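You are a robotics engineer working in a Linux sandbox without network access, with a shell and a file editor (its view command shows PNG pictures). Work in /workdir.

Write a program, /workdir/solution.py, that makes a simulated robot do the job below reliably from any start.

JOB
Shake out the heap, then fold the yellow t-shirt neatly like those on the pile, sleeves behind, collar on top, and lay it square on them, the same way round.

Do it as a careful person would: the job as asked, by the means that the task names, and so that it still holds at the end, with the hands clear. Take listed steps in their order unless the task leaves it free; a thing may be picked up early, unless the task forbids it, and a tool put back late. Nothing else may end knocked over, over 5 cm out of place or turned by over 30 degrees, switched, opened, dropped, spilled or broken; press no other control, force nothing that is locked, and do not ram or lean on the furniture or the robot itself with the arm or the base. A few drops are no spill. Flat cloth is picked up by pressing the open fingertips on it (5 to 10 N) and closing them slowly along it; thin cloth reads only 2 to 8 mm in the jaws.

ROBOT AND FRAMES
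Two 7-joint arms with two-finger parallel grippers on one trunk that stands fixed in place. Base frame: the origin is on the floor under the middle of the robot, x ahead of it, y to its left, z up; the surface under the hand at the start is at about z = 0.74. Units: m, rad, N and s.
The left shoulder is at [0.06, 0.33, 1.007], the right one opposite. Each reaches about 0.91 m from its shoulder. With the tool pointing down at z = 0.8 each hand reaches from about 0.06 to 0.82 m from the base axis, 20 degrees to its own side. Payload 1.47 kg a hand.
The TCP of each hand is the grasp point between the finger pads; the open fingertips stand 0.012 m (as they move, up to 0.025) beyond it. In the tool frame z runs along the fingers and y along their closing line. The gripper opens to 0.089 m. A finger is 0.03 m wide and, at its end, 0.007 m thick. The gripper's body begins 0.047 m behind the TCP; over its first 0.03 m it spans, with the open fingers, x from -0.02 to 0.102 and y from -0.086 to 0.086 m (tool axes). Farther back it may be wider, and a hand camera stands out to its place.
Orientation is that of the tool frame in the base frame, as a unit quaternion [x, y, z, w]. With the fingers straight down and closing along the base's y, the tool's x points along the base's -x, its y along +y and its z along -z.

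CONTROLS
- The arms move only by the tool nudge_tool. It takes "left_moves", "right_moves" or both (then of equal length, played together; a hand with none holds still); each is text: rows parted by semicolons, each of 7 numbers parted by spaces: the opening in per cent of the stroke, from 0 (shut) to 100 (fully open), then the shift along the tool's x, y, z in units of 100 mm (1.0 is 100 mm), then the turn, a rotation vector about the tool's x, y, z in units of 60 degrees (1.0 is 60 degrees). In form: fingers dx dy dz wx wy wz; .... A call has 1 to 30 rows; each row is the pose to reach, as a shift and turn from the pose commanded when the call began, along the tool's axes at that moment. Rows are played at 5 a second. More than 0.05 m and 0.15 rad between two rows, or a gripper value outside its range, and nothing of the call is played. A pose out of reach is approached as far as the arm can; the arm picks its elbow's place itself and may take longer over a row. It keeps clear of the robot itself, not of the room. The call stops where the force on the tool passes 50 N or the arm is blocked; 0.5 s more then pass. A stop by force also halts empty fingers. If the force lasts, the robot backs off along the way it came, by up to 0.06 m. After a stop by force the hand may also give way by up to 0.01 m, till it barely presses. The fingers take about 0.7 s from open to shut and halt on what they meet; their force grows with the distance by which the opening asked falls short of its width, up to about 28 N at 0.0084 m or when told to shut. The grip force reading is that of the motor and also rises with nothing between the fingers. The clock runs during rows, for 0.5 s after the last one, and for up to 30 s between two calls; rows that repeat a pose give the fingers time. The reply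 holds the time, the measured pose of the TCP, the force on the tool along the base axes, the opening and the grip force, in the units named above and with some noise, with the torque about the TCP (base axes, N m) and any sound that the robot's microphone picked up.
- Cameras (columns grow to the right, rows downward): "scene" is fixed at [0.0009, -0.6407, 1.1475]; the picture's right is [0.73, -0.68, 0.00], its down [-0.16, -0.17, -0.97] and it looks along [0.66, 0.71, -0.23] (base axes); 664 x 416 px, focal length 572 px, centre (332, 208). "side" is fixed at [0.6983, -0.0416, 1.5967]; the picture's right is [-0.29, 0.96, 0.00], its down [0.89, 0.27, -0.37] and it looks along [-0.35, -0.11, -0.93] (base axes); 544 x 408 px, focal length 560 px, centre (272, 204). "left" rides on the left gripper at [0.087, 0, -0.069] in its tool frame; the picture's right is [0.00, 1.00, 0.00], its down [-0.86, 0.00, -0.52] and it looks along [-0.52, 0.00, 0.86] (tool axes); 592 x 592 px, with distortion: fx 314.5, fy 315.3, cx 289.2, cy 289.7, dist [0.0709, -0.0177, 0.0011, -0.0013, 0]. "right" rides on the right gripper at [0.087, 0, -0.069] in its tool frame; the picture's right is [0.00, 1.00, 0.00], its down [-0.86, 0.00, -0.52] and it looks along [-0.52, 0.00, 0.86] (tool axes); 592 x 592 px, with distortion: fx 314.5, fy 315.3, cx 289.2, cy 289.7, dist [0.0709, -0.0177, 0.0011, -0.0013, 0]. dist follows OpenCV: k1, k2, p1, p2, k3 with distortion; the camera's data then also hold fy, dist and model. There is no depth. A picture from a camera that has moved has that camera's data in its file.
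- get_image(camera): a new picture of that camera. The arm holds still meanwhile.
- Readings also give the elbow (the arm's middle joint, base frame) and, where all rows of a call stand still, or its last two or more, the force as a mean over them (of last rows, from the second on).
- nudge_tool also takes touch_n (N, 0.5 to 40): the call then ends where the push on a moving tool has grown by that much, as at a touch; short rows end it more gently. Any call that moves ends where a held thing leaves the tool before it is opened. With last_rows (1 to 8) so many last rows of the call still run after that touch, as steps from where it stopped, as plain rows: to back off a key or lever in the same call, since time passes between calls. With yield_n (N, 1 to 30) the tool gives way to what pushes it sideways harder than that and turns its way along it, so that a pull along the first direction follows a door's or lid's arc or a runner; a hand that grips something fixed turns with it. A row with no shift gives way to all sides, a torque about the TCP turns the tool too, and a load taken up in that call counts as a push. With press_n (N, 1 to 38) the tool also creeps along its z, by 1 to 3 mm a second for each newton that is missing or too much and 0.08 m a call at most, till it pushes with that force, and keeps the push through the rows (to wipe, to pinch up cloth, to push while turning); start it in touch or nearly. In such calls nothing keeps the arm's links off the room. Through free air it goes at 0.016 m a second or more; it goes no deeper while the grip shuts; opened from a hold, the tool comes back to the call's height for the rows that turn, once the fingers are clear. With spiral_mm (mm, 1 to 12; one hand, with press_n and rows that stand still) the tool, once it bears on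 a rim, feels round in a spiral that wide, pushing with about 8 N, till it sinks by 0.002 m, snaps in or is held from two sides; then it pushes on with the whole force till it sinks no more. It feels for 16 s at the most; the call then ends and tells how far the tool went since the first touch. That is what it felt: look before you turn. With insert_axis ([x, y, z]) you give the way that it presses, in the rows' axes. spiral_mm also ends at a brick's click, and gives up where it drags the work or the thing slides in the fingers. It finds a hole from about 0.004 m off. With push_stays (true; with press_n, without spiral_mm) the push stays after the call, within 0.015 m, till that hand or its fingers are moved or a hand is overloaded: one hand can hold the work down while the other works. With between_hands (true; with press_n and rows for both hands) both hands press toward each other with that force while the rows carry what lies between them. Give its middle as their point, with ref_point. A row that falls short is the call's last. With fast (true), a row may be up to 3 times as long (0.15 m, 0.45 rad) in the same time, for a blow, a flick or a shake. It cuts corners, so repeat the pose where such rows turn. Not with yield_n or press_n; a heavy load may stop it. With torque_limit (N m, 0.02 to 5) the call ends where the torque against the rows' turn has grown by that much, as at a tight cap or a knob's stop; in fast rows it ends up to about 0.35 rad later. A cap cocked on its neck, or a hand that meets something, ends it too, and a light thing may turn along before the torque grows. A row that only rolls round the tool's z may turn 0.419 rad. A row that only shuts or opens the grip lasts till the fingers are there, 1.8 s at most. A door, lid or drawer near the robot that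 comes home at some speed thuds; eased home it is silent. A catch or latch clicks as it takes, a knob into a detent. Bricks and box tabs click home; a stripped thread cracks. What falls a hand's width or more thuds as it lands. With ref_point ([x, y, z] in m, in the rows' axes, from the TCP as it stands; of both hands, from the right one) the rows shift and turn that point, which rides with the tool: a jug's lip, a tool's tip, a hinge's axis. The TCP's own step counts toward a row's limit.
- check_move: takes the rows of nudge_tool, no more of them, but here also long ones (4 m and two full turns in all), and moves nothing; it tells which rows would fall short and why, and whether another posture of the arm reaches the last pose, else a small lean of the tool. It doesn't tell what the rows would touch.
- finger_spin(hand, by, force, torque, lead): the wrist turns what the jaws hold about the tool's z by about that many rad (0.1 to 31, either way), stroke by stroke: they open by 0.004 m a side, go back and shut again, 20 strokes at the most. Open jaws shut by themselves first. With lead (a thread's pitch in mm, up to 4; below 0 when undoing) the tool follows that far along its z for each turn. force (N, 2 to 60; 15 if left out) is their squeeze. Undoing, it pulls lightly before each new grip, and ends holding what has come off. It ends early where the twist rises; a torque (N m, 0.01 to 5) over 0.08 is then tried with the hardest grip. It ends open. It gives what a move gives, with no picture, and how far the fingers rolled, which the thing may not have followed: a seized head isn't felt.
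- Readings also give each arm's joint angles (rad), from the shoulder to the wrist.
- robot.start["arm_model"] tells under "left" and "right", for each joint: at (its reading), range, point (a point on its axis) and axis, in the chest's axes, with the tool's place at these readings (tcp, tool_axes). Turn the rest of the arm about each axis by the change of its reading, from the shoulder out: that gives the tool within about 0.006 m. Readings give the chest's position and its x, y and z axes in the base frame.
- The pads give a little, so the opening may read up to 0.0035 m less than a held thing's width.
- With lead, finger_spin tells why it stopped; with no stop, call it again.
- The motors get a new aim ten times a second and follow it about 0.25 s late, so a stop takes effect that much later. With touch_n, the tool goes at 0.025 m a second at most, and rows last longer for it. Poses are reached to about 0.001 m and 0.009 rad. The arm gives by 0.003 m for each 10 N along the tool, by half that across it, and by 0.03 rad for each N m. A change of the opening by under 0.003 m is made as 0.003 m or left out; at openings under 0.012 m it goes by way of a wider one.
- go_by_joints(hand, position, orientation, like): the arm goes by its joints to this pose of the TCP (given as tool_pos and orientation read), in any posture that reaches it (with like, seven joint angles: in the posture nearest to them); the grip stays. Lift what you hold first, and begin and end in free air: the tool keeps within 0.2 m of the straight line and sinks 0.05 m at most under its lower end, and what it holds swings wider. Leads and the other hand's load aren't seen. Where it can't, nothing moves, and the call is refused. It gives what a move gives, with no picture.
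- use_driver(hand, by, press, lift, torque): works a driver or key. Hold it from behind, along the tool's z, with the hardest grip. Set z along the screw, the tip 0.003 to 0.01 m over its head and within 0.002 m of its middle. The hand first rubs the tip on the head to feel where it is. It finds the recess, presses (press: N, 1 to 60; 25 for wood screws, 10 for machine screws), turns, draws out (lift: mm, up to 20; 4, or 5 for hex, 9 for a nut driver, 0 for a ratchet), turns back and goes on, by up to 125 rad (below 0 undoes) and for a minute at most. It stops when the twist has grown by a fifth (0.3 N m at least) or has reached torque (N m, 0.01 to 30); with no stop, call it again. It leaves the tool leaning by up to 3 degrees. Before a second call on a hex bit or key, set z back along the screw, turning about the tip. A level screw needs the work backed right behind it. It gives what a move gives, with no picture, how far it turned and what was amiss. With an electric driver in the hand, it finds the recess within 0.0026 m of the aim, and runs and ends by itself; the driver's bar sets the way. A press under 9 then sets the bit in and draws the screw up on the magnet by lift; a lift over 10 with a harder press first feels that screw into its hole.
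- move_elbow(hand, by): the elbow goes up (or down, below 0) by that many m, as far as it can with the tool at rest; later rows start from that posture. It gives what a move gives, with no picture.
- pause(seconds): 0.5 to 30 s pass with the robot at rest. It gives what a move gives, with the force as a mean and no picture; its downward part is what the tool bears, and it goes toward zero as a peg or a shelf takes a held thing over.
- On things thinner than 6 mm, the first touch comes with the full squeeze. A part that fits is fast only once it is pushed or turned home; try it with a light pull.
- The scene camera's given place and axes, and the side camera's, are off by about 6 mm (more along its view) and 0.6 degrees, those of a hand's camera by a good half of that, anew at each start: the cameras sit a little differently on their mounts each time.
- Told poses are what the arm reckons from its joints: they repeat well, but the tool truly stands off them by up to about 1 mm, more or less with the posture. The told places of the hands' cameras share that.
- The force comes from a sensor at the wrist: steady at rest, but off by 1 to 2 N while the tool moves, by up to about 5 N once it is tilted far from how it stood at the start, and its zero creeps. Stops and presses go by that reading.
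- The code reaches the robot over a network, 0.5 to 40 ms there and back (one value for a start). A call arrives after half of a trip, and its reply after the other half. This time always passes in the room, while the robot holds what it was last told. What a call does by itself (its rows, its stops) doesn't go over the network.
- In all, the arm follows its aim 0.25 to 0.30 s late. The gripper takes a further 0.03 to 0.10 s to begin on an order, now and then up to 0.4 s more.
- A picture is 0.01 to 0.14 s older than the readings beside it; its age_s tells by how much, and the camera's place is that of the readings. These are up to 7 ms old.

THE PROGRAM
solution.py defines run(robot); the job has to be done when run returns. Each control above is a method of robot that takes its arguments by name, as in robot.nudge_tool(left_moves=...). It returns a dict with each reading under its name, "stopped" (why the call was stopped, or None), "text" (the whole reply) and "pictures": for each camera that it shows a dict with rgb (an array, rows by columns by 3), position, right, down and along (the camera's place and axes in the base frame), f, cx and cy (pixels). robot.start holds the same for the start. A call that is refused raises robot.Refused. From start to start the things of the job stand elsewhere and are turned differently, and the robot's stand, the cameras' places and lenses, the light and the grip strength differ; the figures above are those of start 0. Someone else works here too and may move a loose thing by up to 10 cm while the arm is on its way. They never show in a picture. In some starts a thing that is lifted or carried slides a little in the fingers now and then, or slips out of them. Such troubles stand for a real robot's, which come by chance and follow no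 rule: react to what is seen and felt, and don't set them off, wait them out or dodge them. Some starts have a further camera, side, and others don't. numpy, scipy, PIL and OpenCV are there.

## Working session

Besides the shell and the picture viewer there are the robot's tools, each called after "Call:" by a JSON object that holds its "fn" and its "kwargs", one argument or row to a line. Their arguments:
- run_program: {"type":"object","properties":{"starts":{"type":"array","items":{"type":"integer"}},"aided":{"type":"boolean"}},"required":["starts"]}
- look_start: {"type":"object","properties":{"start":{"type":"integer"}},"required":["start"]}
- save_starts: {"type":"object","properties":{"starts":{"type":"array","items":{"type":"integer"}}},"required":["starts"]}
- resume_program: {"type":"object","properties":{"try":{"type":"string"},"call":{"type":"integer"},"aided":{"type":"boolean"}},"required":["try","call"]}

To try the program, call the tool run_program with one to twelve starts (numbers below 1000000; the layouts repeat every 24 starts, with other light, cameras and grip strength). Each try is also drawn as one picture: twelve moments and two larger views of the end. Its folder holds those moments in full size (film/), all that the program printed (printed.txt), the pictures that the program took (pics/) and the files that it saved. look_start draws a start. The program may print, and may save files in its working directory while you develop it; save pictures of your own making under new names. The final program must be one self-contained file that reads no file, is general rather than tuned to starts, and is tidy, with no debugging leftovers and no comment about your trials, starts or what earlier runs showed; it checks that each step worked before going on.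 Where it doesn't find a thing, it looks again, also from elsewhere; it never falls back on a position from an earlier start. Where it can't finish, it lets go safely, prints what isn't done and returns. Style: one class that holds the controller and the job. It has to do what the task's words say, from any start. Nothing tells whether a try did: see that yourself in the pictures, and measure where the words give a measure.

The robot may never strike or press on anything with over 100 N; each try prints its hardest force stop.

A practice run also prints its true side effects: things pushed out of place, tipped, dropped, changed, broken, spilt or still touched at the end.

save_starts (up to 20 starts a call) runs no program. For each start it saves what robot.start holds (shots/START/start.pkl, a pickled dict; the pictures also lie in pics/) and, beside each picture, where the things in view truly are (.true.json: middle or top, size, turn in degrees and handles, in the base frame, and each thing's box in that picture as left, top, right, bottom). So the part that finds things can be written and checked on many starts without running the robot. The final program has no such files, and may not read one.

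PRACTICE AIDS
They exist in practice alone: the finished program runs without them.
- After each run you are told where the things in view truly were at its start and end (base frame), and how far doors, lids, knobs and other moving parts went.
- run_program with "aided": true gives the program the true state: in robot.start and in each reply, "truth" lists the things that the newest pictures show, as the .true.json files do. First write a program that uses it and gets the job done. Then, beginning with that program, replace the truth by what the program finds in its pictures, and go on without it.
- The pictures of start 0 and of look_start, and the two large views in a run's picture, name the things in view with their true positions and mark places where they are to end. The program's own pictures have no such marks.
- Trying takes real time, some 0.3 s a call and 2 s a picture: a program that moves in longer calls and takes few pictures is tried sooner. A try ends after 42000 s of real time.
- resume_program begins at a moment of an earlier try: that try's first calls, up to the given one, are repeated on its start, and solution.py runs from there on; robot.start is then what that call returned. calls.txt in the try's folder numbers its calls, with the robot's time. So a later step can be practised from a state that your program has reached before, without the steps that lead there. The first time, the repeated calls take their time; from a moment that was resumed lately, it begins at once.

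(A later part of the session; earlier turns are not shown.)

```bash
cd /workdir; cat src/head.py src/motion.py src/see.py src/tail.py
```

```text
"""Shake out a t-shirt, fold it like those on the pile and lay it square on them."""
import itertools
from types import SimpleNamespace

import cv2
import numpy as np
from scipy.spatial.transform import Rotation

HANDS = ('left', 'right')
SIDE = {'left': 1.0, 'right': -1.0}
SHOULDER = {'left': np.array([0.06, 0.33, 1.007]), 'right': np.array([0.06, -0.33, 1.007])}
UP = np.array([0.0, 0.0, 1.0])
TABLE = 0.74
TIP = 0.0245            # from the TCP to the ends of the nearly shut fingers
WRIST = 0.272           # from the fingertips back to the wrist
WRIST_OFFSET = 0.076    # the wrist joint stands this far beside the tool's axis
ARM = 0.635             # the greatest distance from shoulder to wrist that is used
ROLL = 2.5              # the greatest turn of the hand from its camera facing away from the shoulder
STROKE = 0.00089        # the gap for each per cent of opening
SPAN = 0.068            # from the middle of the strip to each hand that takes a shoulder, at most
ENDS = np.array([0.21, 0.79])   # dragged at one of these shares of its length, the strip turns about the other
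HOVER = 0.87
QUICK = 0.6
CELL = 0.002            # plan views: the size of a cell and the corner of cell (0, 0)
ORIGIN = np.array([0.0, -1.0])
GRID = (560, 1000)
FAR_EDGE = 1.0
# Where the hands' cameras look over the table from: x, y to each side, and a shift of both.
OUTLOOKS = ((0.53, 0.24, 0.0), (0.6, 0.22, -0.12), (0.5, 0.24, 0.14), (0.44, 0.36, 0.0))
# The path of a fold: the share of the way and the height as a share of its length.
ARC = ((0.08, 0.08), (0.28, 0.23), (0.5, 0.28), (0.75, 0.19), (0.93, 0.05), (1.0, 0.0))
# The path that lays the hanging shirt out: the place along the working area and the height.
LAY = ((0.51, 1.2), (0.42, 1.14), (0.28, 0.98), (0.12, 0.81), (0.05, 0.765), (0.024, 0.752))
# The part of a hand's picture that the open gripper leaves free, in shares of width and height.
WINDOW = [(0.003, 0.003), (0.997, 0.003), (0.997, 0.74), (0.76, 0.545), (0.65, 0.545), (0.65, 0.85),
          (0.33, 0.85), (0.33, 0.545), (0.22, 0.545), (0.003, 0.74)]


class ShirtFolder:
    """Controller and job.

    A hand's pose is an array [x, y, z, yaw, lean x, lean y, opening]: the place of the
    fingertips, the bearing (rad) of the side that carries the camera, the way and the angle
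    by which the fingers lean from straight down, and the opening in per cent.
    """

    def __init__(self, robot):
        self.robot = robot
        self.reading = robot.start
        self.near_edge, self.left_edge = 0.0, 1.0
        self.pile, self.pile_top = None, TABLE + 0.042
        self.area = SimpleNamespace(origin=np.array([0.3, 0.0]), up=np.array([1.0, 0.0]))
        self.view = self.mask = self.facing = self.splay = None
        self.camera_error = dict.fromkeys(HANDS, 0j)
        self.aim = {}
        for hand in HANDS:
            gap = self.reading[hand + '_finger_gap']
            self.aim[hand] = self.measured(hand, 0.0 if gap < 0.012 else min(100.0, gap / 0.00088))

    # ---- geometry ----

    @staticmethod
    def heading(angle):
        return np.array([np.cos(angle), np.sin(angle)])

    @staticmethod
    def bearing(vector):
        return float(np.arctan2(vector[1], vector[0]))

    @staticmethod
    def unit(vector):
        return np.asarray(vector, float) / max(np.linalg.norm(vector), 1e-9)

    @staticmethod
    def across(vector):
        """The vector turned a quarter to the left."""
        return np.array([-vector[1], vector[0]])

    @staticmethod
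    def wrap(angle):
        return (angle + np.pi) % (2 * np.pi) - np.pi

    @staticmethod
    def attitude(pose):
        return (Rotation.from_rotvec([pose[5], -pose[4], 0.0]) * Rotation.from_rotvec(UP * pose[3])
                * Rotation.from_quat([1, 0, 0, 0]))

    def outward(self, hand, place):
        return self.unit(np.asarray(place[:2]) - SHOULDER[hand][:2])

    @staticmethod
    def stretch(hand, poses):
        """The distance from shoulder to wrist at a pose, or at each of several."""
        angle = np.linalg.norm(poses[..., 4:6], axis=-1, keepdims=True)
        fingers = np.concatenate([np.sinc(angle / np.pi) * poses[..., 4:6], -np.cos(angle)], -1)
        span = poses[..., :3] - WRIST * fingers - SHOULDER[hand]
        along = (span * fingers).sum(-1)
        return np.hypot(along, np.linalg.norm(span - along[..., None] * fingers, axis=-1) - WRIST_OFFSET)

    def within_reach(self, hand, pose):
        """The pose, leaning outward as the arm needs it to get there, and drawn in where that won't do."""
        if self.stretch(hand, pose) <= ARM:
            return pose
        out = self.outward(hand, pose)
        for _ in range(6):
            poses = pose + np.outer(np.arange(0, 1.5, 0.005), np.r_[0, 0, 0, 0, out, 0])
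            stretch = self.stretch(hand, poses)
            enough = np.argmax(np.r_[(stretch[:-1] <= ARM) | (np.diff(stretch) > -0.0002), True])
            if stretch[enough] <= ARM + 0.0005:
                break
            pose = pose - np.r_[(stretch[enough] - ARM) * out, 0, 0, 0, 0, 0]
        return poses[enough]

    def pose(self, hand, place, z, yaw=None, lean=(0.0, 0.0), opening=None):
        """A pose, with its yaw kept to what the last joint can take."""
        out = self.bearing(self.outward(hand, place))
        yaw = out + np.clip((self.aim[hand][3] if yaw is None else yaw) - out, -ROLL, ROLL)
        if opening is None:
            opening = self.aim[hand][6]
        return np.array([place[0], place[1], z, yaw, lean[0], lean[1], opening], float)

    def measured(self, hand, opening):
        turn = Rotation.from_quat(self.reading[hand + '_orientation'])
        fingers = turn.apply(UP)
        tip = np.array(self.reading[hand + '_tool_pos']) + TIP * fingers
        lean = self.unit(fingers[:2]) * np.arccos(np.clip(-fingers[2], -1, 1))
        camera = (Rotation.from_rotvec([-lean[1], lean[0], 0.0]) * turn).apply([1, 0, 0])
        rough = self.bearing(self.outward(hand, tip)) + SIDE[hand] * self.reading[hand + '_joint angles'][6]
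        return np.r_[tip, rough + self.wrap(self.bearing(camera) - rough), lean, opening]

    # ---- motion ----

    def play(self, rows, **options):
        """Play a list of poses for each hand; False where the robot did not get through."""
        count = len(next(iter(rows.values())))
        done = 0
        while done < count:
            turns = [max(abs(poses[i][3] - self.aim[hand][3]) for hand, poses in rows.items())
                     for i in range(done, min(done + 30, count))]
            end = done + max(1, len(list(itertools.takewhile(lambda turn: turn < 2.8, turns))))
            moves = {hand + '_moves': self.spell(hand, poses[done:end]) for hand, poses in rows.items()}
            self.reading = self.robot.nudge_tool(**moves, **options)
            cut = bool(self.reading['stopped']) or 'short by' in self.reading['text']
            for hand, poses in rows.items():
                seen = self.measured(hand, poses[end - 1][6])
                settled = np.linalg.norm(seen[:3] - poses[end - 1][:3]) < 0.0025
                self.aim[hand] = seen if cut or settled or 'press_n' in options else poses[end - 1].copy()
            if cut:
                return False
            done = end
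        return True

    def spell(self, hand, poses):
        """Poses as rows of nudge_tool."""
        start = self.attitude(self.aim[hand])
        origin = self.aim[hand][:3] - start.apply(UP * TIP)
        rows = []
        for pose in poses:
            turn = self.attitude(pose)
            shift = start.inv().apply(pose[:3] - turn.apply(UP * TIP) - origin) / 0.1
            twist = (start.inv() * turn).as_rotvec() / (np.pi / 3)
            rows.append(' '.join(f'{value:.4f}' for value in (np.clip(pose[6], 0, 100), *shift, *twist)))
        return '; '.join(rows)

    def move(self, ways, speed=0.22, dwell=0, **options):
        """Move the hands together through their waypoints, at a speed in m/s."""
        fast = speed > 0.24
        turn_step = 0.4 if fast else 0.135
        ways = {hand: [way] if isinstance(way, np.ndarray) else way for hand, way in ways.items()}
        last = {hand: self.aim[hand] for hand in ways}
        rows = {hand: [] for hand in ways}
        for index in range(max(len(way) for way in ways.values())):
            goal = {hand: self.within_reach(hand, way[min(index, len(way) - 1)]) for hand, way in ways.items()}
            legs = {hand: np.array([last[hand]] + [self.within_reach(hand, pose) for pose in
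                                                   np.linspace(last[hand], goal[hand], 21)[1:]]) for hand in ways}
            steps = np.max([self.step_sizes(leg, speed / 5, turn_step) for leg in legs.values()], axis=0)
            progress = np.r_[0, np.cumsum(steps + 1e-6)]
            marks = np.linspace(0, progress[-1], int(np.ceil(progress[-1])) + 1)[1:]
            for hand, leg in legs.items():
                rows[hand] += list(np.array([np.interp(marks, progress, column) for column in leg.T]).T)
            last = goal
        rows = {hand: poses + poses[-1:] * dwell for hand, poses in rows.items()}
        return self.play(rows, **({'fast': True} if fast else {}), **options)

    @staticmethod
    def step_sizes(poses, shift, turn):
        """The steps between these poses, as shares of what a row may do."""
        steps = np.diff(poses, axis=0)
        turns = np.linalg.norm(steps[:, 3:6], axis=1) + 0.4 * np.linalg.norm(poses[1:, 4:6], axis=1) * np.minimum(
            np.abs(steps[:, 3]), np.linalg.norm(steps[:, 4:6], axis=1))
        return np.maximum(np.linalg.norm(steps[:, :3], axis=1) / shift, turns / turn)

    def swing(self, hand, pose):
        """Take an arm by its joints through free air to a pose, with its elbow up."""
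        pose = self.within_reach(hand, pose)
        turn = self.attitude(pose)
        out = self.bearing(self.outward(hand, pose[:3] - turn.apply(UP * WRIST)))
        like = [-SIDE[hand] * out, 0.3, 0.0, 1.8, 0.0, 1.1, SIDE[hand] * (pose[3] - out)]
        try:
            self.reading = self.robot.go_by_joints(hand=hand, position=(pose[:3] - turn.apply(UP * TIP)).tolist(),
                                                   orientation=turn.as_quat().tolist(), like=[float(angle) for angle in like])
        except self.robot.Refused:
            return
        self.aim[hand] = self.measured(hand, self.aim[hand][6])

    def shifted(self, hand, shift=(0.0, 0.0, 0.0), opening=None):
        pose = self.aim[hand].copy()
        pose[:3] += shift
        if opening is not None:
            pose[6] = opening
        return pose

    def viewpoint(self, hand, place, height, lean, yaw=0.0):
        """The pose that has the hand's camera over a place, with the fingers out of the way."""
        pose = self.pose(hand, place, height, yaw, lean * self.heading(yaw), 100.0)
        pose[:3] -= self.attitude(pose).apply([0.087, 0.0, -0.069 - TIP])
        return pose

    # ---- sight ----

    @staticmethod
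    def to_cells(points):
        return (np.asarray(points, float) - ORIGIN) / CELL

    @staticmethod
    def disc(radius):
        return cv2.getStructuringElement(cv2.MORPH_ELLIPSE, (2 * round(radius / CELL) + 1,) * 2)

    def sample(self, layer, points):
        """The values of a plan view's layer at places on the table."""
        cells = np.rint(self.to_cells(points)).astype(int)
        return layer[np.clip(cells[..., 0], 0, GRID[0] - 1), np.clip(cells[..., 1], 0, GRID[1] - 1)]

    @staticmethod
    def places(mask):
        return ORIGIN + CELL * np.argwhere(mask)

    @staticmethod
    def outline(mask):
        contours, _ = cv2.findContours(mask.astype(np.uint8), cv2.RETR_EXTERNAL, cv2.CHAIN_APPROX_NONE)
        points = ORIGIN + CELL * max(contours, key=len)[:, 0, ::-1]
        return points if cv2.contourArea(points.astype(np.float32), True) > 0 else points[::-1]

    @staticmethod
    def blobs(mask, least_area):
        """The connected parts of a mask, the largest first."""
        count, labels, stats, _ = cv2.connectedComponentsWithStats(mask.astype(np.uint8))
        order = sorted(range(1, count), key=lambda label: -stats[label, cv2.CC_STAT_AREA])
        return [labels == label for label in order if stats[label, cv2.CC_STAT_AREA] * CELL ** 2 >= least_area]

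    def plan(self, picture, z):
        """A picture drawn onto the level z: its colours, what is in sight, and where cloth and print are."""
        x, y = np.meshgrid(*(ORIGIN[i] + CELL * np.arange(GRID[i]) for i in (0, 1)), indexing='ij')
        rays = np.stack([x, y, np.full(GRID, z)], -1) - picture['position']
        depth = np.maximum(rays @ picture['along'], 1e-3)
        a, b = (np.clip(rays @ picture[axis] / depth, -1.2, 1.2) for axis in ('right', 'down'))
        k1, k2, p1, p2, k3 = picture.get('dist', np.zeros(5))
        r2 = a * a + b * b
        gain = 1 + r2 * (k1 + r2 * (k2 + r2 * k3))
        u = picture['cx'] + picture['f'] * (a * gain + 2 * p1 * a * b + p2 * (r2 + 2 * a * a))
        v = picture['cy'] + picture.get('fy', picture['f']) * (b * gain + p1 * (r2 + 2 * b * b) + 2 * p2 * a * b)
        u, v = u.astype(np.float32), v.astype(np.float32)
        free = np.zeros(picture['rgb'].shape[:2], np.uint8)
        cv2.fillPoly(free, [np.int32(np.array(WINDOW) * free.shape[::-1])], 1)
        seen = cv2.remap(free, u, v, cv2.INTER_NEAREST) > 0
        raw = cv2.remap(cv2.GaussianBlur(picture['rgb'], (0, 0), 0.6), u, v, cv2.INTER_LINEAR).astype(np.float32)
        top = seen & (x > self.near_edge + 0.005) & (y < self.left_edge - 0.005) & (x < FAR_EDGE)

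        plain = raw[top & (raw[..., 2] > 0.65 * raw[..., 1]) & (raw.max(-1) < 170) & (raw.max(-1) > 40)]
        cast = np.median(plain / plain.mean(1, keepdims=True), axis=0) if len(plain) > 500 else np.ones(3)
        red, green, blue = np.moveaxis(raw / cast, -1, 0)
        light = (red + green) / 2
        tint = light - blue
        yellow = top & (tint > np.interp(light, [30, 100], [16, 26])) & (green > 0.7 * red) & (red > 0.85 * green)
        white = max(np.percentile(light[yellow], 99.5), 212) if yellow.any() else 255
        glaring = np.maximum(tint, -4) / 26 + (light - white + 42) / 30 > 1
        reds = (red - green > 16) & (green - blue < 0.6 * (red - green) + 8) & (light > 50)
        blues = (blue - red > 10) & (light > 50)
        near = [cv2.blur(np.float32(part), (15, 15)) > 0.1 for part in (reds, blues)]
        printed = cv2.morphologyEx(np.uint8((reds | blues) & near[0] & near[1] & top), cv2.MORPH_CLOSE, self.disc(0.012))
        printed = cv2.morphologyEx(printed, cv2.MORPH_OPEN, self.disc(0.004)) > 0
        cloth = cv2.morphologyEx(np.uint8((yellow | glaring | printed) & top), cv2.MORPH_OPEN, self.disc(0.002))
        cloth |= cv2.dilate(cloth, self.disc(0.004)) & (light > 0.8 * white) & top
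        cloth = cv2.morphologyEx(cloth, cv2.MORPH_CLOSE, self.disc(0.004))
        contours, _ = cv2.findContours(cloth, cv2.RETR_EXTERNAL, cv2.CHAIN_APPROX_SIMPLE)
        cv2.drawContours(cloth, contours, -1, 1, -1)
        return SimpleNamespace(grey=raw.mean(-1), seen=seen, top=top, cloth=cloth > 0, yellow=yellow & top,
                               printed=printed, eye=np.array(picture['position']))

    def table_edge(self, view, start, direction):
        """Going from a place along an axis, where the table top ends or passes out of sight."""
        bare = view.seen & (cv2.dilate(np.uint8(cv2.morphologyEx(np.uint8(view.cloth), cv2.MORPH_OPEN, self.disc(0.008))
                                                & cv2.dilate(np.uint8(view.yellow), self.disc(0.01))), self.disc(0.016)) == 0)
        steps = np.arange(0.0, 0.7, CELL)
        band = start + steps[:, None, None] * direction + np.arange(-0.15, 0.15, CELL)[:, None] * self.across(direction)
        grey = np.ma.array(np.log(self.sample(view.grey, band) + 15), mask=~self.sample(bare, band))
        change = grey[2:] - grey[:-2]
        strength = np.where(change.count(1) > 40, np.abs(np.ma.median(change, axis=1).filled(0)), 0)
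        ends = (strength > 0.13) | ~self.sample(view.seen, start + steps[2:, None] * direction)
        return start + steps[np.argmax(np.r_[ends, True]) + 1] * direction

    def extent(self, mask, start, direction, offsets, share=50):
        """How far a mask runs from a line across the direction: a percentile over rays."""
        steps = np.arange(0.0, 0.6, CELL / 2)
        rays = start + steps[:, None, None] * direction + np.asarray(offsets)[:, None] * self.across(direction)
        return np.percentile(steps[np.argmin(self.sample(mask, rays), axis=0)], share)

    def find_pile(self, view):
        """The folded shirts in a view: middle, way to the collar, width and length, and the print's middle."""
        found = []
        for patch in self.blobs(view.printed, 0.004):
            middle, sides, degrees = cv2.minAreaRect(self.places(patch).astype(np.float32))
            if min(sides) < 0.7 * max(sides):
                continue
            middle = np.array(middle)
            ways = [self.heading(np.radians(degrees + 90 * quarter)) for quarter in range(4)]
            rays = np.linspace(-0.03, 0.03, 13)
            up = -min(ways, key=lambda way: self.extent(view.cloth, middle, way, rays, 30))
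            for _ in range(2):
                edges = [[self.extent(view.cloth, middle + along * up, side * self.across(up), [0.0])
                          for along in np.linspace(-0.03, 0.11, 15)] for side in (1, -1)]
                slopes = [side * (edge[i + 7] - edge[i]) / 0.07 for side, edge in zip((1, -1), edges) for i in range(8)]
                up = self.heading(self.bearing(up) + np.clip(np.median(slopes), -0.06, 0.06))
            left, right = np.percentile(edges, 30, axis=1)
            fold = self.extent(view.cloth, middle, -up, rays, 30)
            collar = self.extent(view.cloth, middle, up, np.linspace(-0.065, 0.065, 27), 85)
            width, length = 2 * min(left, right) + min(abs(left - right), 0.004), fold + collar
            centre = middle + (collar - fold) / 2 * up
            rim = centre + [sign * (length / 2 + 0.008) * up + side * (width / 2 + 0.008) * self.across(up)
                            for sign in (1, -1) for side in (1, -1)]
            if 0.14 < width < 0.26 and width < length < 0.3 and self.sample(view.top, rim).all():
                found.append(SimpleNamespace(centre=centre, up=up, width=width, length=length, mark=middle))
        return found

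    def pile_corners(self, margin=0.0):
        pile = self.pile
        return np.array([pile.centre + along * (pile.length / 2 + margin) * pile.up
                         + side * (pile.width / 2 + margin) * self.across(pile.up)
                         for along, side in ((1, 1), (-1, 1), (-1, -1), (1, -1))])

    def pile_distance(self, points):
        """How far places are from the pile's side; below 0 inside it."""
        pile = self.pile
        beyond = (np.abs((np.asarray(points) - pile.centre) @ np.c_[pile.up, self.across(pile.up)])
                  - [pile.length / 2 + 0.008, pile.width / 2 + 0.008])
        return np.linalg.norm(np.maximum(beyond, 0), axis=-1) + np.minimum(beyond.max(-1), 0)

    def find_shirt(self, view):
        """The loose shirt in a view, as a mask, and whether all of it is in sight."""
        corners = self.pile_corners(0.014)
        shadow = view.eye[:2] + (corners - view.eye[:2]) * (view.eye[2] - TABLE) / (view.eye[2] - self.pile_top)
        hull = cv2.convexHull(np.int32(self.to_cells(np.r_[corners, shadow])[:, ::-1]))
        rest = np.uint8(view.cloth)
        cv2.fillConvexPoly(rest, hull, 0)
        rest = cv2.morphologyEx(rest, cv2.MORPH_OPEN, self.disc(0.002))
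        unseen = cv2.dilate(np.uint8(~view.seen), self.disc(0.004)) > 0
        for mask in self.blobs(rest, 0.018):
            if view.yellow[mask].mean() > 0.15 and self.places(mask)[:, 1].mean() > self.pile.centre[1] - 0.1:
                return mask, (mask & unseen).sum() <= 20
        return None, False

    def corners(self, mask):
        """The sharp outer corners of an outline: place, way out and sharpness of each."""
        points = self.outline(mask)
        ahead, behind = np.roll(points, -12, 0) - points, points - np.roll(points, 12, 0)
        turn = np.arctan2(behind[:, 0] * ahead[:, 1] - behind[:, 1] * ahead[:, 0], (behind * ahead).sum(1))
        peaks = (turn > 0.45) & (turn >= np.max([np.roll(turn, shift) for shift in range(-7, 8)], axis=0))
        return [SimpleNamespace(place=points[i], out=self.unit(self.unit(behind[i]) - self.unit(ahead[i])), turn=turn[i])
                for i in np.flatnonzero(peaks)]

    @staticmethod
    def in_frame(frame, along, side=0.0):
        """Places given along the shirt and to its left."""
        left = np.array([-frame.up[1], frame.up[0]])
        return frame.origin + np.multiply.outer(along, frame.up) + np.multiply.outer(side, left)

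    def to_frame(self, frame, points):
        return (np.asarray(points) - frame.origin) @ np.c_[frame.up, self.across(frame.up)]

    def find_hem(self, mask):
        """The frame at the middle of the hem: a straight edge, square to two long straight sides."""
        best, found = 0.8, None
        for first, second in itertools.permutations(self.corners(mask), 2):
            half = np.linalg.norm(second.place - first.place) / 2
            if not 0.13 < half < 0.185:
                continue
            frame = SimpleNamespace(origin=(first.place + second.place) / 2, half=half,
                                    up=self.across(self.unit(second.place - first.place)))
            along, side = np.linspace(0.02, 0.14, 15), np.linspace(-1, 1, 15) * (half - 0.025)
            inside = self.sample(mask, self.in_frame(frame, *np.meshgrid(along, side))).mean()
            outside = [self.sample(mask, self.in_frame(frame, *places)).mean() for places in
                       ((np.full(15, -0.022), side), (along, half + 0.028), (along, -half - 0.028))]
            score = inside - max(outside) - 2 * abs(half - 0.158)
            if score > best:
                best, found = score, frame
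        return found

    def square_up(self, mask, frame, start, end):
        """The frame set midway between the cloth's sides, as they run from start to end, and on its near edge."""
        along = np.linspace(start, end, 21)
        left, right = (np.array([self.extent(mask, place, side * self.across(frame.up), [0.0])
                                 for place in self.in_frame(frame, along)]) for side in (1, -1))
        slope, offset = np.polyfit(along, (left - right) / 2, 1)
        half = np.median(left + right) / 2
        middle = self.in_frame(frame, along[10], offset + slope * along[10])
        up = self.heading(self.bearing(frame.up) + np.arctan(slope))
        rays = np.linspace(-0.7, 0.7, 21) * half
        back, ahead = self.extent(mask, middle, -up, rays), self.extent(mask, middle, up, rays, 90)
        return SimpleNamespace(origin=middle - back * up, up=up, half=half, length=back + ahead)

    def farthest(self, mask, frame, way, start=-1.0, end=1.0):
        """The point of the outline, between start and end along the frame, that lies farthest this way."""
        points = self.to_frame(frame, self.outline(mask))
        points = points[(points[:, 0] > start) & (points[:, 0] < end)]
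        return points[np.argmax(points @ way)]

    def find_packet(self, mask, up):
        """The frame at the middle of the folded shirt's fold; its collar is expected about this way."""
        middle, _, degrees = cv2.minAreaRect(self.places(mask).astype(np.float32))
        middle = np.array(middle)
        printed = self.places(self.view.printed & mask)
        if len(printed) * CELL ** 2 > 0.003:
            up = 0.02 * up + middle - printed.mean(0)
        up = max((self.heading(np.radians(degrees + 90 * quarter)) for quarter in range(4)), key=lambda way: way @ up)
        return self.square_up(mask, SimpleNamespace(origin=middle, up=up), -0.08, 0.06)

    def offset(self, first, second, place):
        """How far the cloth round a place is shifted in the second view against the first."""
        shared = cv2.erode(np.uint8(first.top & second.top), self.disc(0.03)) > 0
        rim = cv2.morphologyEx(np.uint8(first.cloth), cv2.MORPH_GRADIENT, self.disc(0.024)) > 0
        points = self.places(shared & rim)
        points = points[np.linalg.norm(points - place, axis=1) < 0.3]
        cloth = self.sample(first.cloth, points)
        shifts = CELL * np.array(list(itertools.product(range(-13, 14), repeat=2)))
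        misfit = [(self.sample(second.cloth, points + shift) != cloth).sum() + 300 * np.linalg.norm(shift) for shift in shifts]
        return shifts[np.argmin(misfit)]


def run(robot):
    ShirtFolder(robot).work()
```

```bash
cd /workdir; sed -n 1,330p src/job.py
```

```text
    # ---- looking ----

    def picture(self, hand):
        """A picture from a hand's camera, with the camera's known error taken out."""
        picture = self.robot.get_image(camera=hand)['pictures'][hand]
        error = self.camera_error[hand] * np.exp(1j * self.aim[hand][3])
        return {**picture, 'position': np.array(picture['position']) - [error.real, error.imag, 0.0]}

    def view_from(self, hand, place, height, lean, z, yaw=0.0):
        other = HANDS[hand == 'left']
        self.travel({other: self.parked(other), hand: self.viewpoint(hand, place, height, lean, yaw)}, 2)
        return self.plan(self.picture(hand), z)

    def calibrate(self, hand, place, height, z):
        """Find a camera's error: it turns with the hand, while flat cloth seen from one place stays where it is."""
        views, turns = [], []
        for roll in (-1.2, 1.2):
            views.append(self.view_from(hand, place, height, 0.25, z, self.bearing(self.outward(hand, place)) + SIDE[hand] * roll))
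            turns.append(np.exp(1j * self.aim[hand][3]))
        self.camera_error[hand] += complex(*self.offset(*views, place)) / (turns[1] - turns[0])

    def parked(self, hand):
        """A pose out of the way of the other hand and its camera."""
        y = SIDE[hand] * max(0.36, SIDE[hand] * self.area.origin[1] + 0.55)
        return self.pose(hand, (0.36, np.clip(y, -0.7, 0.85)), 1.08, SIDE[hand] * 0.4, opening=100.0)

    def travel(self, goals, dwell=0):
        """Rise clear of the things on the table, then go to these poses, the hands in their order."""
        low = {hand: self.shifted(hand, UP * (HOVER - self.aim[hand][2])) for hand in goals if self.aim[hand][2] < HOVER - 0.03}
        if low:
            self.move(low, QUICK)
        for hand, goal in goals.items():
            if np.linalg.norm((goal - self.aim[hand])[:4]) > 0.05:
                self.swing(hand, goal)
        return self.move(goals, QUICK, dwell)

    def overview(self, attempt):
        """A picture of the whole table from each hand, at each attempt from another place."""
        x, y, shift = OUTLOOKS[attempt]
        self.travel({hand: self.viewpoint(hand, (x, SIDE[hand] * y + shift), 1.33, 0.47) for hand in HANDS}, 3)
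        return {hand: self.picture(hand) for hand in HANDS}

    def survey(self):
        """Find the table's edges and the pile, and choose where to work."""
        for attempt in range(len(OUTLOOKS)):
            pictures = self.overview(attempt)
            self.near_edge, self.left_edge = 0.0, 1.0
            self.left_edge = self.table_edge(self.plan(pictures['left'], TABLE), np.array([0.6, 0.1]), np.array([0, 1.0]))[1]
            self.near_edge = self.table_edge(self.plan(pictures['right'], TABLE), np.array([0.45, -0.24]), np.array([-1.0, 0]))[0]
            piles = [(abs(pile.centre[1] - picture['position'][1]), pile) for picture in pictures.values()
                     for pile in self.find_pile(self.plan(picture, self.pile_top))]
            if piles:
                self.pile = min(piles, key=lambda item: item[0])[1]
                self.area = self.choose_area()
                return pictures
        raise LookupError('no pile of folded shirts is in sight')

    def locate(self, pictures):
        """The middle of the loose shirt in the picture that shows the most of it, or None."""
        masks = [self.find_shirt(self.plan(picture, TABLE + 0.005))[0] for picture in pictures.values()]
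        masks = [mask for mask in masks if mask is not None]
        return self.places(max(masks, key=np.sum)).mean(0) if masks else None

    def choose_area(self):
        """Where the shirt is best spread: on the table, clear of the pile and in reach of both hands."""
        along = np.repeat([0.0, 0.15, 0.27, 0.33, 0.42], 2)
        side = np.outer([0.19, 0.17, 0.22, 0.255, 0.14], [1, -1]).ravel()
        best, area = np.inf, None
        for x, y, angle in itertools.product(np.arange(0.03, 0.13, 0.02), np.arange(0.14, 0.42, 0.01), np.arange(-0.4, 0.41, 0.05)):
            frame = SimpleNamespace(origin=np.array([self.near_edge + x, self.left_edge - y]), up=self.heading(angle))
            rim = self.in_frame(frame, along, side)
            room = np.r_[rim[:, 0] - self.near_edge - 0.025, self.left_edge - rim[:, 1], self.pile_distance(rim) - 0.01]
            far = max(np.linalg.norm(self.in_frame(frame, 0.45, SIDE[hand] * 0.15) - SHOULDER[hand][:2]) for hand in HANDS)
            cost = (10 * np.maximum(-room, 0).sum() + 0.6 * np.maximum(0.02 - room, 0).sum() + 0.12 * abs(angle)
                    + 0.3 * max(far - 0.72, 0) + 4 * max(far - 0.87, 0) + 0.5 * max(0.33 - frame.origin[0], 0))
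            if cost < best:
                best, area = cost, frame
        return area

    def look(self, place=None, height=1.3, lean=0.52, z=TABLE + 0.005):
        """Look down with the left hand's camera until all of the shirt is in sight, and keep it as a mask."""
        place = self.in_frame(self.area, 0.1) if place is None else place
        for attempt in range(len(OUTLOOKS)):
            if place is not None:
                self.view = self.view_from('left', place, height, lean, z)
                self.mask, whole = self.find_shirt(self.view)
                if whole:
                    return
            place = self.locate(self.overview(attempt)) if self.mask is None else self.places(self.mask).mean(0)
            height, lean = min(height + 0.05 * attempt, 1.36), 0.28
        if self.mask is None:
            raise LookupError('the shirt is not in sight')

    def look_at_pile(self):
        """Measure the pile's place anew, from straight above."""
        for attempt, shift in enumerate(((0.0, 0.0), (0.0, 0.0), (-0.08, -0.06), (-0.08, 0.06), (0.0, 0.0))):
            piles = self.find_pile(self.view_from('right', self.pile.centre + shift, 1.2 + 0.03 * attempt, 0.25, self.pile_top))
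            piles = [pile for pile in piles if np.linalg.norm(pile.centre - self.pile.centre) < 0.15]
            if piles:
                moved = np.linalg.norm(piles[0].centre - self.pile.centre)
                self.pile = piles[0]
                if moved < 0.04:
                    return
        raise LookupError('the pile is not in sight')

    # ---- handling cloth ----

    def grip(self, hand, spot, out, camera=None, anchor=1.0, splay=(0.0, 0.0), roll_limit=2.1, opening=50.0, tilt=0.0):
        """The pose that sets a hand on the cloth for a pinch, and what that pose costs.

        The jaws close along the way out over the cloth's edge and meet at the spot; with an anchor of 1 the inner
        finger stays where it is. Where the arm must lean to get there, it leans about the closing line, which is
        turned as far as that takes; the camera is kept off the table.
        """
        outward = self.outward(hand, spot)
        camera = outward if camera is None else camera
        for turn, extra in sorted(itertools.product(np.linspace(-1.5, 1.5, 21), np.arange(0, 0.75, 0.03)),
                                  key=lambda pair: abs(pair[0]) + 2 * pair[1]):
            line = self.heading(self.bearing(out) + turn)
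            normal = self.across(line)
            rolls = [self.wrap(self.bearing(sign * normal) - self.bearing(outward)) for sign in (1, -1)]
            yaw = max((self.bearing(outward) + roll for roll in rolls if abs(roll) < roll_limit),
                      key=lambda yaw: self.heading(yaw) @ camera)
            lean = np.clip(normal @ splay + extra * np.sign(normal @ splay or normal @ outward), -0.75, 0.75)
            pose = self.pose(hand, spot + anchor * line * (opening - 6) * STROKE / 2, TABLE + 0.015 * np.sin(abs(lean)),
                             yaw, lean * normal - tilt * line, opening)
            reachable = max(self.stretch(hand, pose), self.stretch(hand, np.r_[spot, pose[2:]])) <= ARM - 0.004
            if reachable and self.heading(yaw) @ pose[4:6] > -0.5:
                return SimpleNamespace(pose=pose, spot=spot, line=line, anchor=anchor, cost=abs(turn) + 2 * extra)
        return SimpleNamespace(pose=pose, spot=spot, line=line, anchor=anchor, cost=np.inf)

    def clearance(self, grip):
        """How far the fingers of a pinch stay from the pile."""
        reach = grip.pose[6] * STROKE / 2 + 0.018
        rim = [grip.pose[:2] + a * reach * grip.line + b * 0.016 * self.across(grip.line)
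               for a in (-1, -0.5, 0, 0.5, 1) for b in (-1, 1)]
        return self.pile_distance(rim).min()

    def holds(self, hand, least=0.0):
        """Whether there is cloth in the jaws; a very thin gap counts only under the full squeeze."""
        least = max(least, 0.0007 if self.reading[hand + '_grip_force'] > 10 else 0.002)
        return self.aim[hand][6] < 1 and least < self.reading[hand + '_finger_gap'] < 0.017

    def press(self, hands, force):
        """Lower the fingertips until they bear on what is under them."""
        for _ in range(6):
            self.play({hand: [self.aim[hand]] * 4 for hand in hands}, press_n=force)
            if all(self.reading[hand + '_force'][2] > 0.65 * force for hand in hands):
                return True
        return False

    def pinch(self, grips, thickness=0.0, least=0.0):
        """Press the open fingertips on the cloth and close them slowly along it; the hands that missed, opened again."""
        def raised(height):
            return {hand: grip.pose + np.r_[-0.012 * grip.pose[4:6], height, 0, 0, 0, 0] for hand, grip in grips.items()}
        idle = {hand: self.parked(hand) for hand in HANDS if hand not in grips and not self.holds(hand)}
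        if not (all(np.isfinite(grip.cost) for grip in grips.values())
                and self.travel({**idle, **raised(HOVER - TABLE)}) and self.move(raised(0.01 + thickness))):
            return list(grips)
        self.press(list(grips), 7)
        count = int(max(grip.pose[6] for grip in grips.values()) / 5)
        rows = {hand: [self.shifted(hand, np.r_[-grip.anchor * (grip.pose[6] - max(opening, 6)) * STROKE / 2 * grip.line, 0.0], opening)
                       for opening in [*np.linspace(grip.pose[6], 14, count)[1:], 0.0]] for hand, grip in grips.items()}
        if not self.play(rows, press_n=7):
            self.play({hand: [self.shifted(hand, UP * 0.1 * self.reading[hand + '_finger_gap'], 0.0)] * 2 for hand in grips})
        missed = [hand for hand in grips if not self.holds(hand, least)]
        self.let_go(missed)
        return missed

    def take(self, grips, thickness=0.0, least=0.0):
        """Pinch with all of these hands; False, with all jaws open, where one of them missed."""
        missed = self.pinch(grips, thickness, least)
        if missed:
            self.let_go([hand for hand in grips if hand not in missed])
        return not missed

    def carry(self, ways, speed=0.22, dwell=0):
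        """Move with the cloth, which has to stay in the jaws."""
        for _ in range(3):
            arrived = self.move(ways, speed, dwell)
            if not all(self.holds(hand) for hand in ways):
                raise RuntimeError('the shirt slipped out of the fingers')
            if arrived:
                return
            hand = next(iter(ways))
            points = np.array([pose[:3] for pose in ways[hand]])
            nearest = np.argmin(np.linalg.norm(points - self.aim[hand][:3], axis=1))
            ways = {hand: way[min(nearest + 1, len(way) - 1):] for hand, way in ways.items()}

    def let_go(self, hands, away=None, opening=32.0):
        """Open the jaws, draw each hand this far away, and rise."""
        away = away or dict.fromkeys(hands, (0.0, 0.0))
        if hands:
            self.move({hand: [self.shifted(hand, opening=opening), self.shifted(hand, np.r_[away[hand], 0.004], opening),
                              self.shifted(hand, np.r_[away[hand], 0.05], opening)] for hand in hands}, 0.15)

    def put_down(self):
        """Lay whatever the hands still hold on the free part of the table, and open them."""
        holders = [hand for hand in HANDS if self.holds(hand)]
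        if len(holders) == 1 and self.aim[holders[0]][2] > HOVER:
            hand, other = holders[0], HANDS[holders[0] == 'left']
            self.move({other: self.parked(other)})
            self.move({hand: [self.pose(hand, self.in_frame(self.area, 0.2, -SIDE[hand] * side), z)
                              for side, z in ((0.15, 1.26), (0.15, 1.15), (-0.12, 0.79))]})
        elif holders:
            drop = min(self.aim[hand][2] for hand in holders) - self.pile_top - 0.03
            self.move({hand: self.shifted(hand, -UP * max(drop, 0.0)) for hand in holders})
        self.let_go([hand for hand in HANDS if self.aim[hand][6] < 30])

    def holding(self, hand, frame, along, side, z):
        """The pose of one of two hands that hold the cloth square to a frame."""
        return self.pose(hand, self.in_frame(frame, along, side), z, self.bearing(frame.up) + self.facing[hand],
                         -SIDE[hand] * self.splay[hand] * self.across(frame.up))

    def pair(self, frame, half, points):
        """Waypoints for both hands, side by side along a frame, from places and heights."""
        return {hand: [self.holding(hand, frame, along, SIDE[hand] * half, z) for along, z in points] for hand in HANDS}

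    def hold_square_to(self, up):
        """Note how the hands stand to the cloth that they hold far apart; half of their distance."""
        self.facing = {hand: self.aim[hand][3] - self.bearing(up) for hand in HANDS}
        self.splay = dict.fromkeys(HANDS, 0.0)
        return np.linalg.norm(self.aim['left'][:2] - self.aim['right'][:2]) / 2

    def drag(self, start, end, turn, line):
        """Shift and turn cloth under the open fingertips of one hand, which are set on it along a line."""
        hand = min(HANDS, key=lambda hand: max(abs(np.linalg.norm(place - SHOULDER[hand][:2]) - 0.5) for place in (start, end)))
        middle = np.mean([self.bearing(self.outward(hand, place)) for place in (start, end)])
        yaw = min((self.bearing(line) + quarter * np.pi / 2 for quarter in (-3, -1, 1, 3)), key=lambda yaw: abs(yaw + turn / 2 - middle))
        yaw = np.clip(yaw + turn / 2 - middle, abs(turn) / 2 - ROLL + 0.2, ROLL - 0.2 - abs(turn) / 2) + middle - turn / 2
        other = HANDS[hand == 'left']
        self.travel({other: self.parked(other), hand: self.pose(hand, start, HOVER, yaw, opening=100.0)})
        self.move({hand: self.pose(hand, start, TABLE + 0.02)}, 0.12)
        self.press([hand], 3.5)
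        self.move({hand: self.pose(hand, end, self.aim[hand][2], yaw + turn)}, 0.05, press_n=3.5)
        self.move({hand: self.shifted(hand, UP * 0.06)}, 0.12)

    # ---- shaking out ----

    def shake(self, half, along, z):
        self.carry(self.pair(self.area, half, [(along, z - 0.07), (along, z), (along, z - 0.07), (along, z)]), 0.65, 2)

    def corner_grip(self, hand, corner, line, depth):
        options = []
        for inset, aside, turn in itertools.product((0.0, 0.01, 0.02), (0, -0.5, 0.5), (0, 0.4, -0.4, 0.8, -0.8, 1.2, -1.2, 1.57)):
            spot = corner.place - (depth + inset) * self.heading(self.bearing(corner.out) + aside)
            grip = self.grip(hand, spot, self.heading(self.bearing(line) + turn), corner.out, anchor=0.0)
            grip.cost += 40 * inset + 0.5 * abs(aside) + 0.4 * abs(turn) + 300 * max(0.008 - self.clearance(grip), 0)
            options.append(grip)
            if grip.cost < 0.01:
                break
        return min(options, key=lambda grip: grip.cost)

    def can_take(self, left, right):
        """Whether the hands reach these two places without crossing."""
        distances = [np.linalg.norm(place - SHOULDER[hand][:2]) for hand, place in zip(HANDS, (left, right))]
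        return 0.24 < min(distances) and max(distances) < 0.85 and self.unit(left - right) @ self.across(self.area.up) > -0.35

    def corner_pairs(self, third_first):
        """Pairs of corners, the farthest apart first; or first a third corner with either of those two."""
        corners = self.corners(self.mask)
        pairs = sorted(itertools.combinations(corners, 2),
                       key=lambda two: -np.linalg.norm(two[0].place - two[1].place) - 0.02 * (two[0].turn + two[1].turn))
        if third_first and pairs:
            first, second = pairs[0]
            third = max(corners, key=lambda corner: abs((corner.place - first.place) @ self.across(second.place - first.place)))
            pairs.sort(key=lambda two: {id(corner) for corner in two} not in ({id(first), id(third)}, {id(second), id(third)}))
        return [two for two in pairs if np.linalg.norm(two[0].place - two[1].place) > 0.18]

    def edge_pairs(self, shirt, edges):
        """Pairs of a spread shirt's corners, each given by the way in its frame in which it lies farthest."""
        return [[SimpleNamespace(place=self.in_frame(shirt, *self.farthest(self.mask, shirt, way)),
                                 out=self.unit(self.in_frame(shirt, *way) - shirt.origin)) for way in edge] for edge in edges]

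    def shake_by_corners(self, pairs, misses):
        """Lift the shirt by the first of these pairs of corners that is in reach, stretch it, shake it and lay it down."""
        pairs = [sorted(two, key=lambda corner: -corner.place @ self.across(self.area.up)) for two in pairs]
        pairs = [two for pair in pairs for two in (pair, pair[::-1]) if self.can_take(two[0].place, two[1].place)]
        if not pairs:
            self.drag(self.places(self.mask).mean(0), self.in_frame(self.area, 0.15), 0.0, self.area.up)
            return False
        left, right = pairs[misses // 2 % len(pairs)]
        ahead = -self.across(self.unit(left.place - right.place))
        depth = 0.022 + 0.007 * (misses % 3)
        grips = {hand: self.corner_grip(hand, corner, ahead, depth) for hand, corner in zip(HANDS, (left, right))}
        if not self.take(grips, least=0.0026):
            return False
        half = self.hold_square_to(ahead)
        self.carry({hand: [self.shifted(hand, UP * 0.1)] + way for hand, way in self.pair(self.area, half, [(0.12, 1.15)]).items()})
        for _ in range(2):
            half = self.hold_square_to(self.area.up)
            if not self.move(self.pair(self.area, half + 0.09, [(0.12, 1.15)]), 0.025, touch_n=2.5):
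                break
        half = self.hold_square_to(self.area.up) - 0.008
        self.shake(half, 0.12, 1.15)
        for shift in np.arange(0.0, 0.12, 0.01):
            frame = SimpleNamespace(origin=self.in_frame(self.area, 0.0, shift), up=self.area.up)
            if self.pile_distance(self.in_frame(frame, np.linspace(0.2, 0.34, 8), -half)).min() > 0.035:
                break
        self.carry(self.pair(frame, half, [(0.0, 1.1), (0.0, 1.04), (0.14, 0.89), (0.26, 0.8), (0.34, 0.765)]))
        self.let_go(HANDS)
        return True

    def hem_spots(self, shirt, face_up, depth):
        """For each hand its place in a corner of the hem, such that the shirt is then laid on its face."""
        spots = {}
        for hand in HANDS:
            side = -SIDE[hand] if face_up else SIDE[hand]
            spots[hand] = self.in_frame(shirt, *self.farthest(self.mask, shirt, [-1, side]) + [depth, -side * 0.018])
        return spots

    def shake_by_hem(self, shirt, spots):
        """Shake the shirt by the corners of its hem and lay it out, the collar away from the robot."""
        aside = self.across(shirt.up) * np.sign(self.across(shirt.up) @ (spots['left'] - spots['right']))
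        if not self.take({hand: self.grip(hand, spots[hand], -shirt.up, SIDE[hand] * aside) for hand in HANDS}):
            return False
        half = self.hold_square_to(-self.across(aside))
        self.carry(self.pair(self.area, half, [(0.1, 0.9), (0.22, 1.26)]))
        self.shake(half, 0.22, 1.26)
        self.carry(self.pair(self.area, half, LAY[:1]))
        self.carry(self.pair(self.area, half, LAY[1:]), 0.2)
        self.let_go(HANDS, dict.fromkeys(HANDS, -0.01 * self.area.up))
        return True

    def unevenness(self, shirt):
        """How much one shoulder lacks against the other, and the whole against its proper length."""
        left, right = (np.array([self.extent(self.mask, self.in_frame(shirt, 0.2, side * offset), shirt.up, [0.0])
                                 for offset in np.arange(0.02, 0.141, 0.005)]) for side in (1, -1))
        return np.abs(left - right).mean() + max(2.6 * shirt.half - shirt.length, 0)
```

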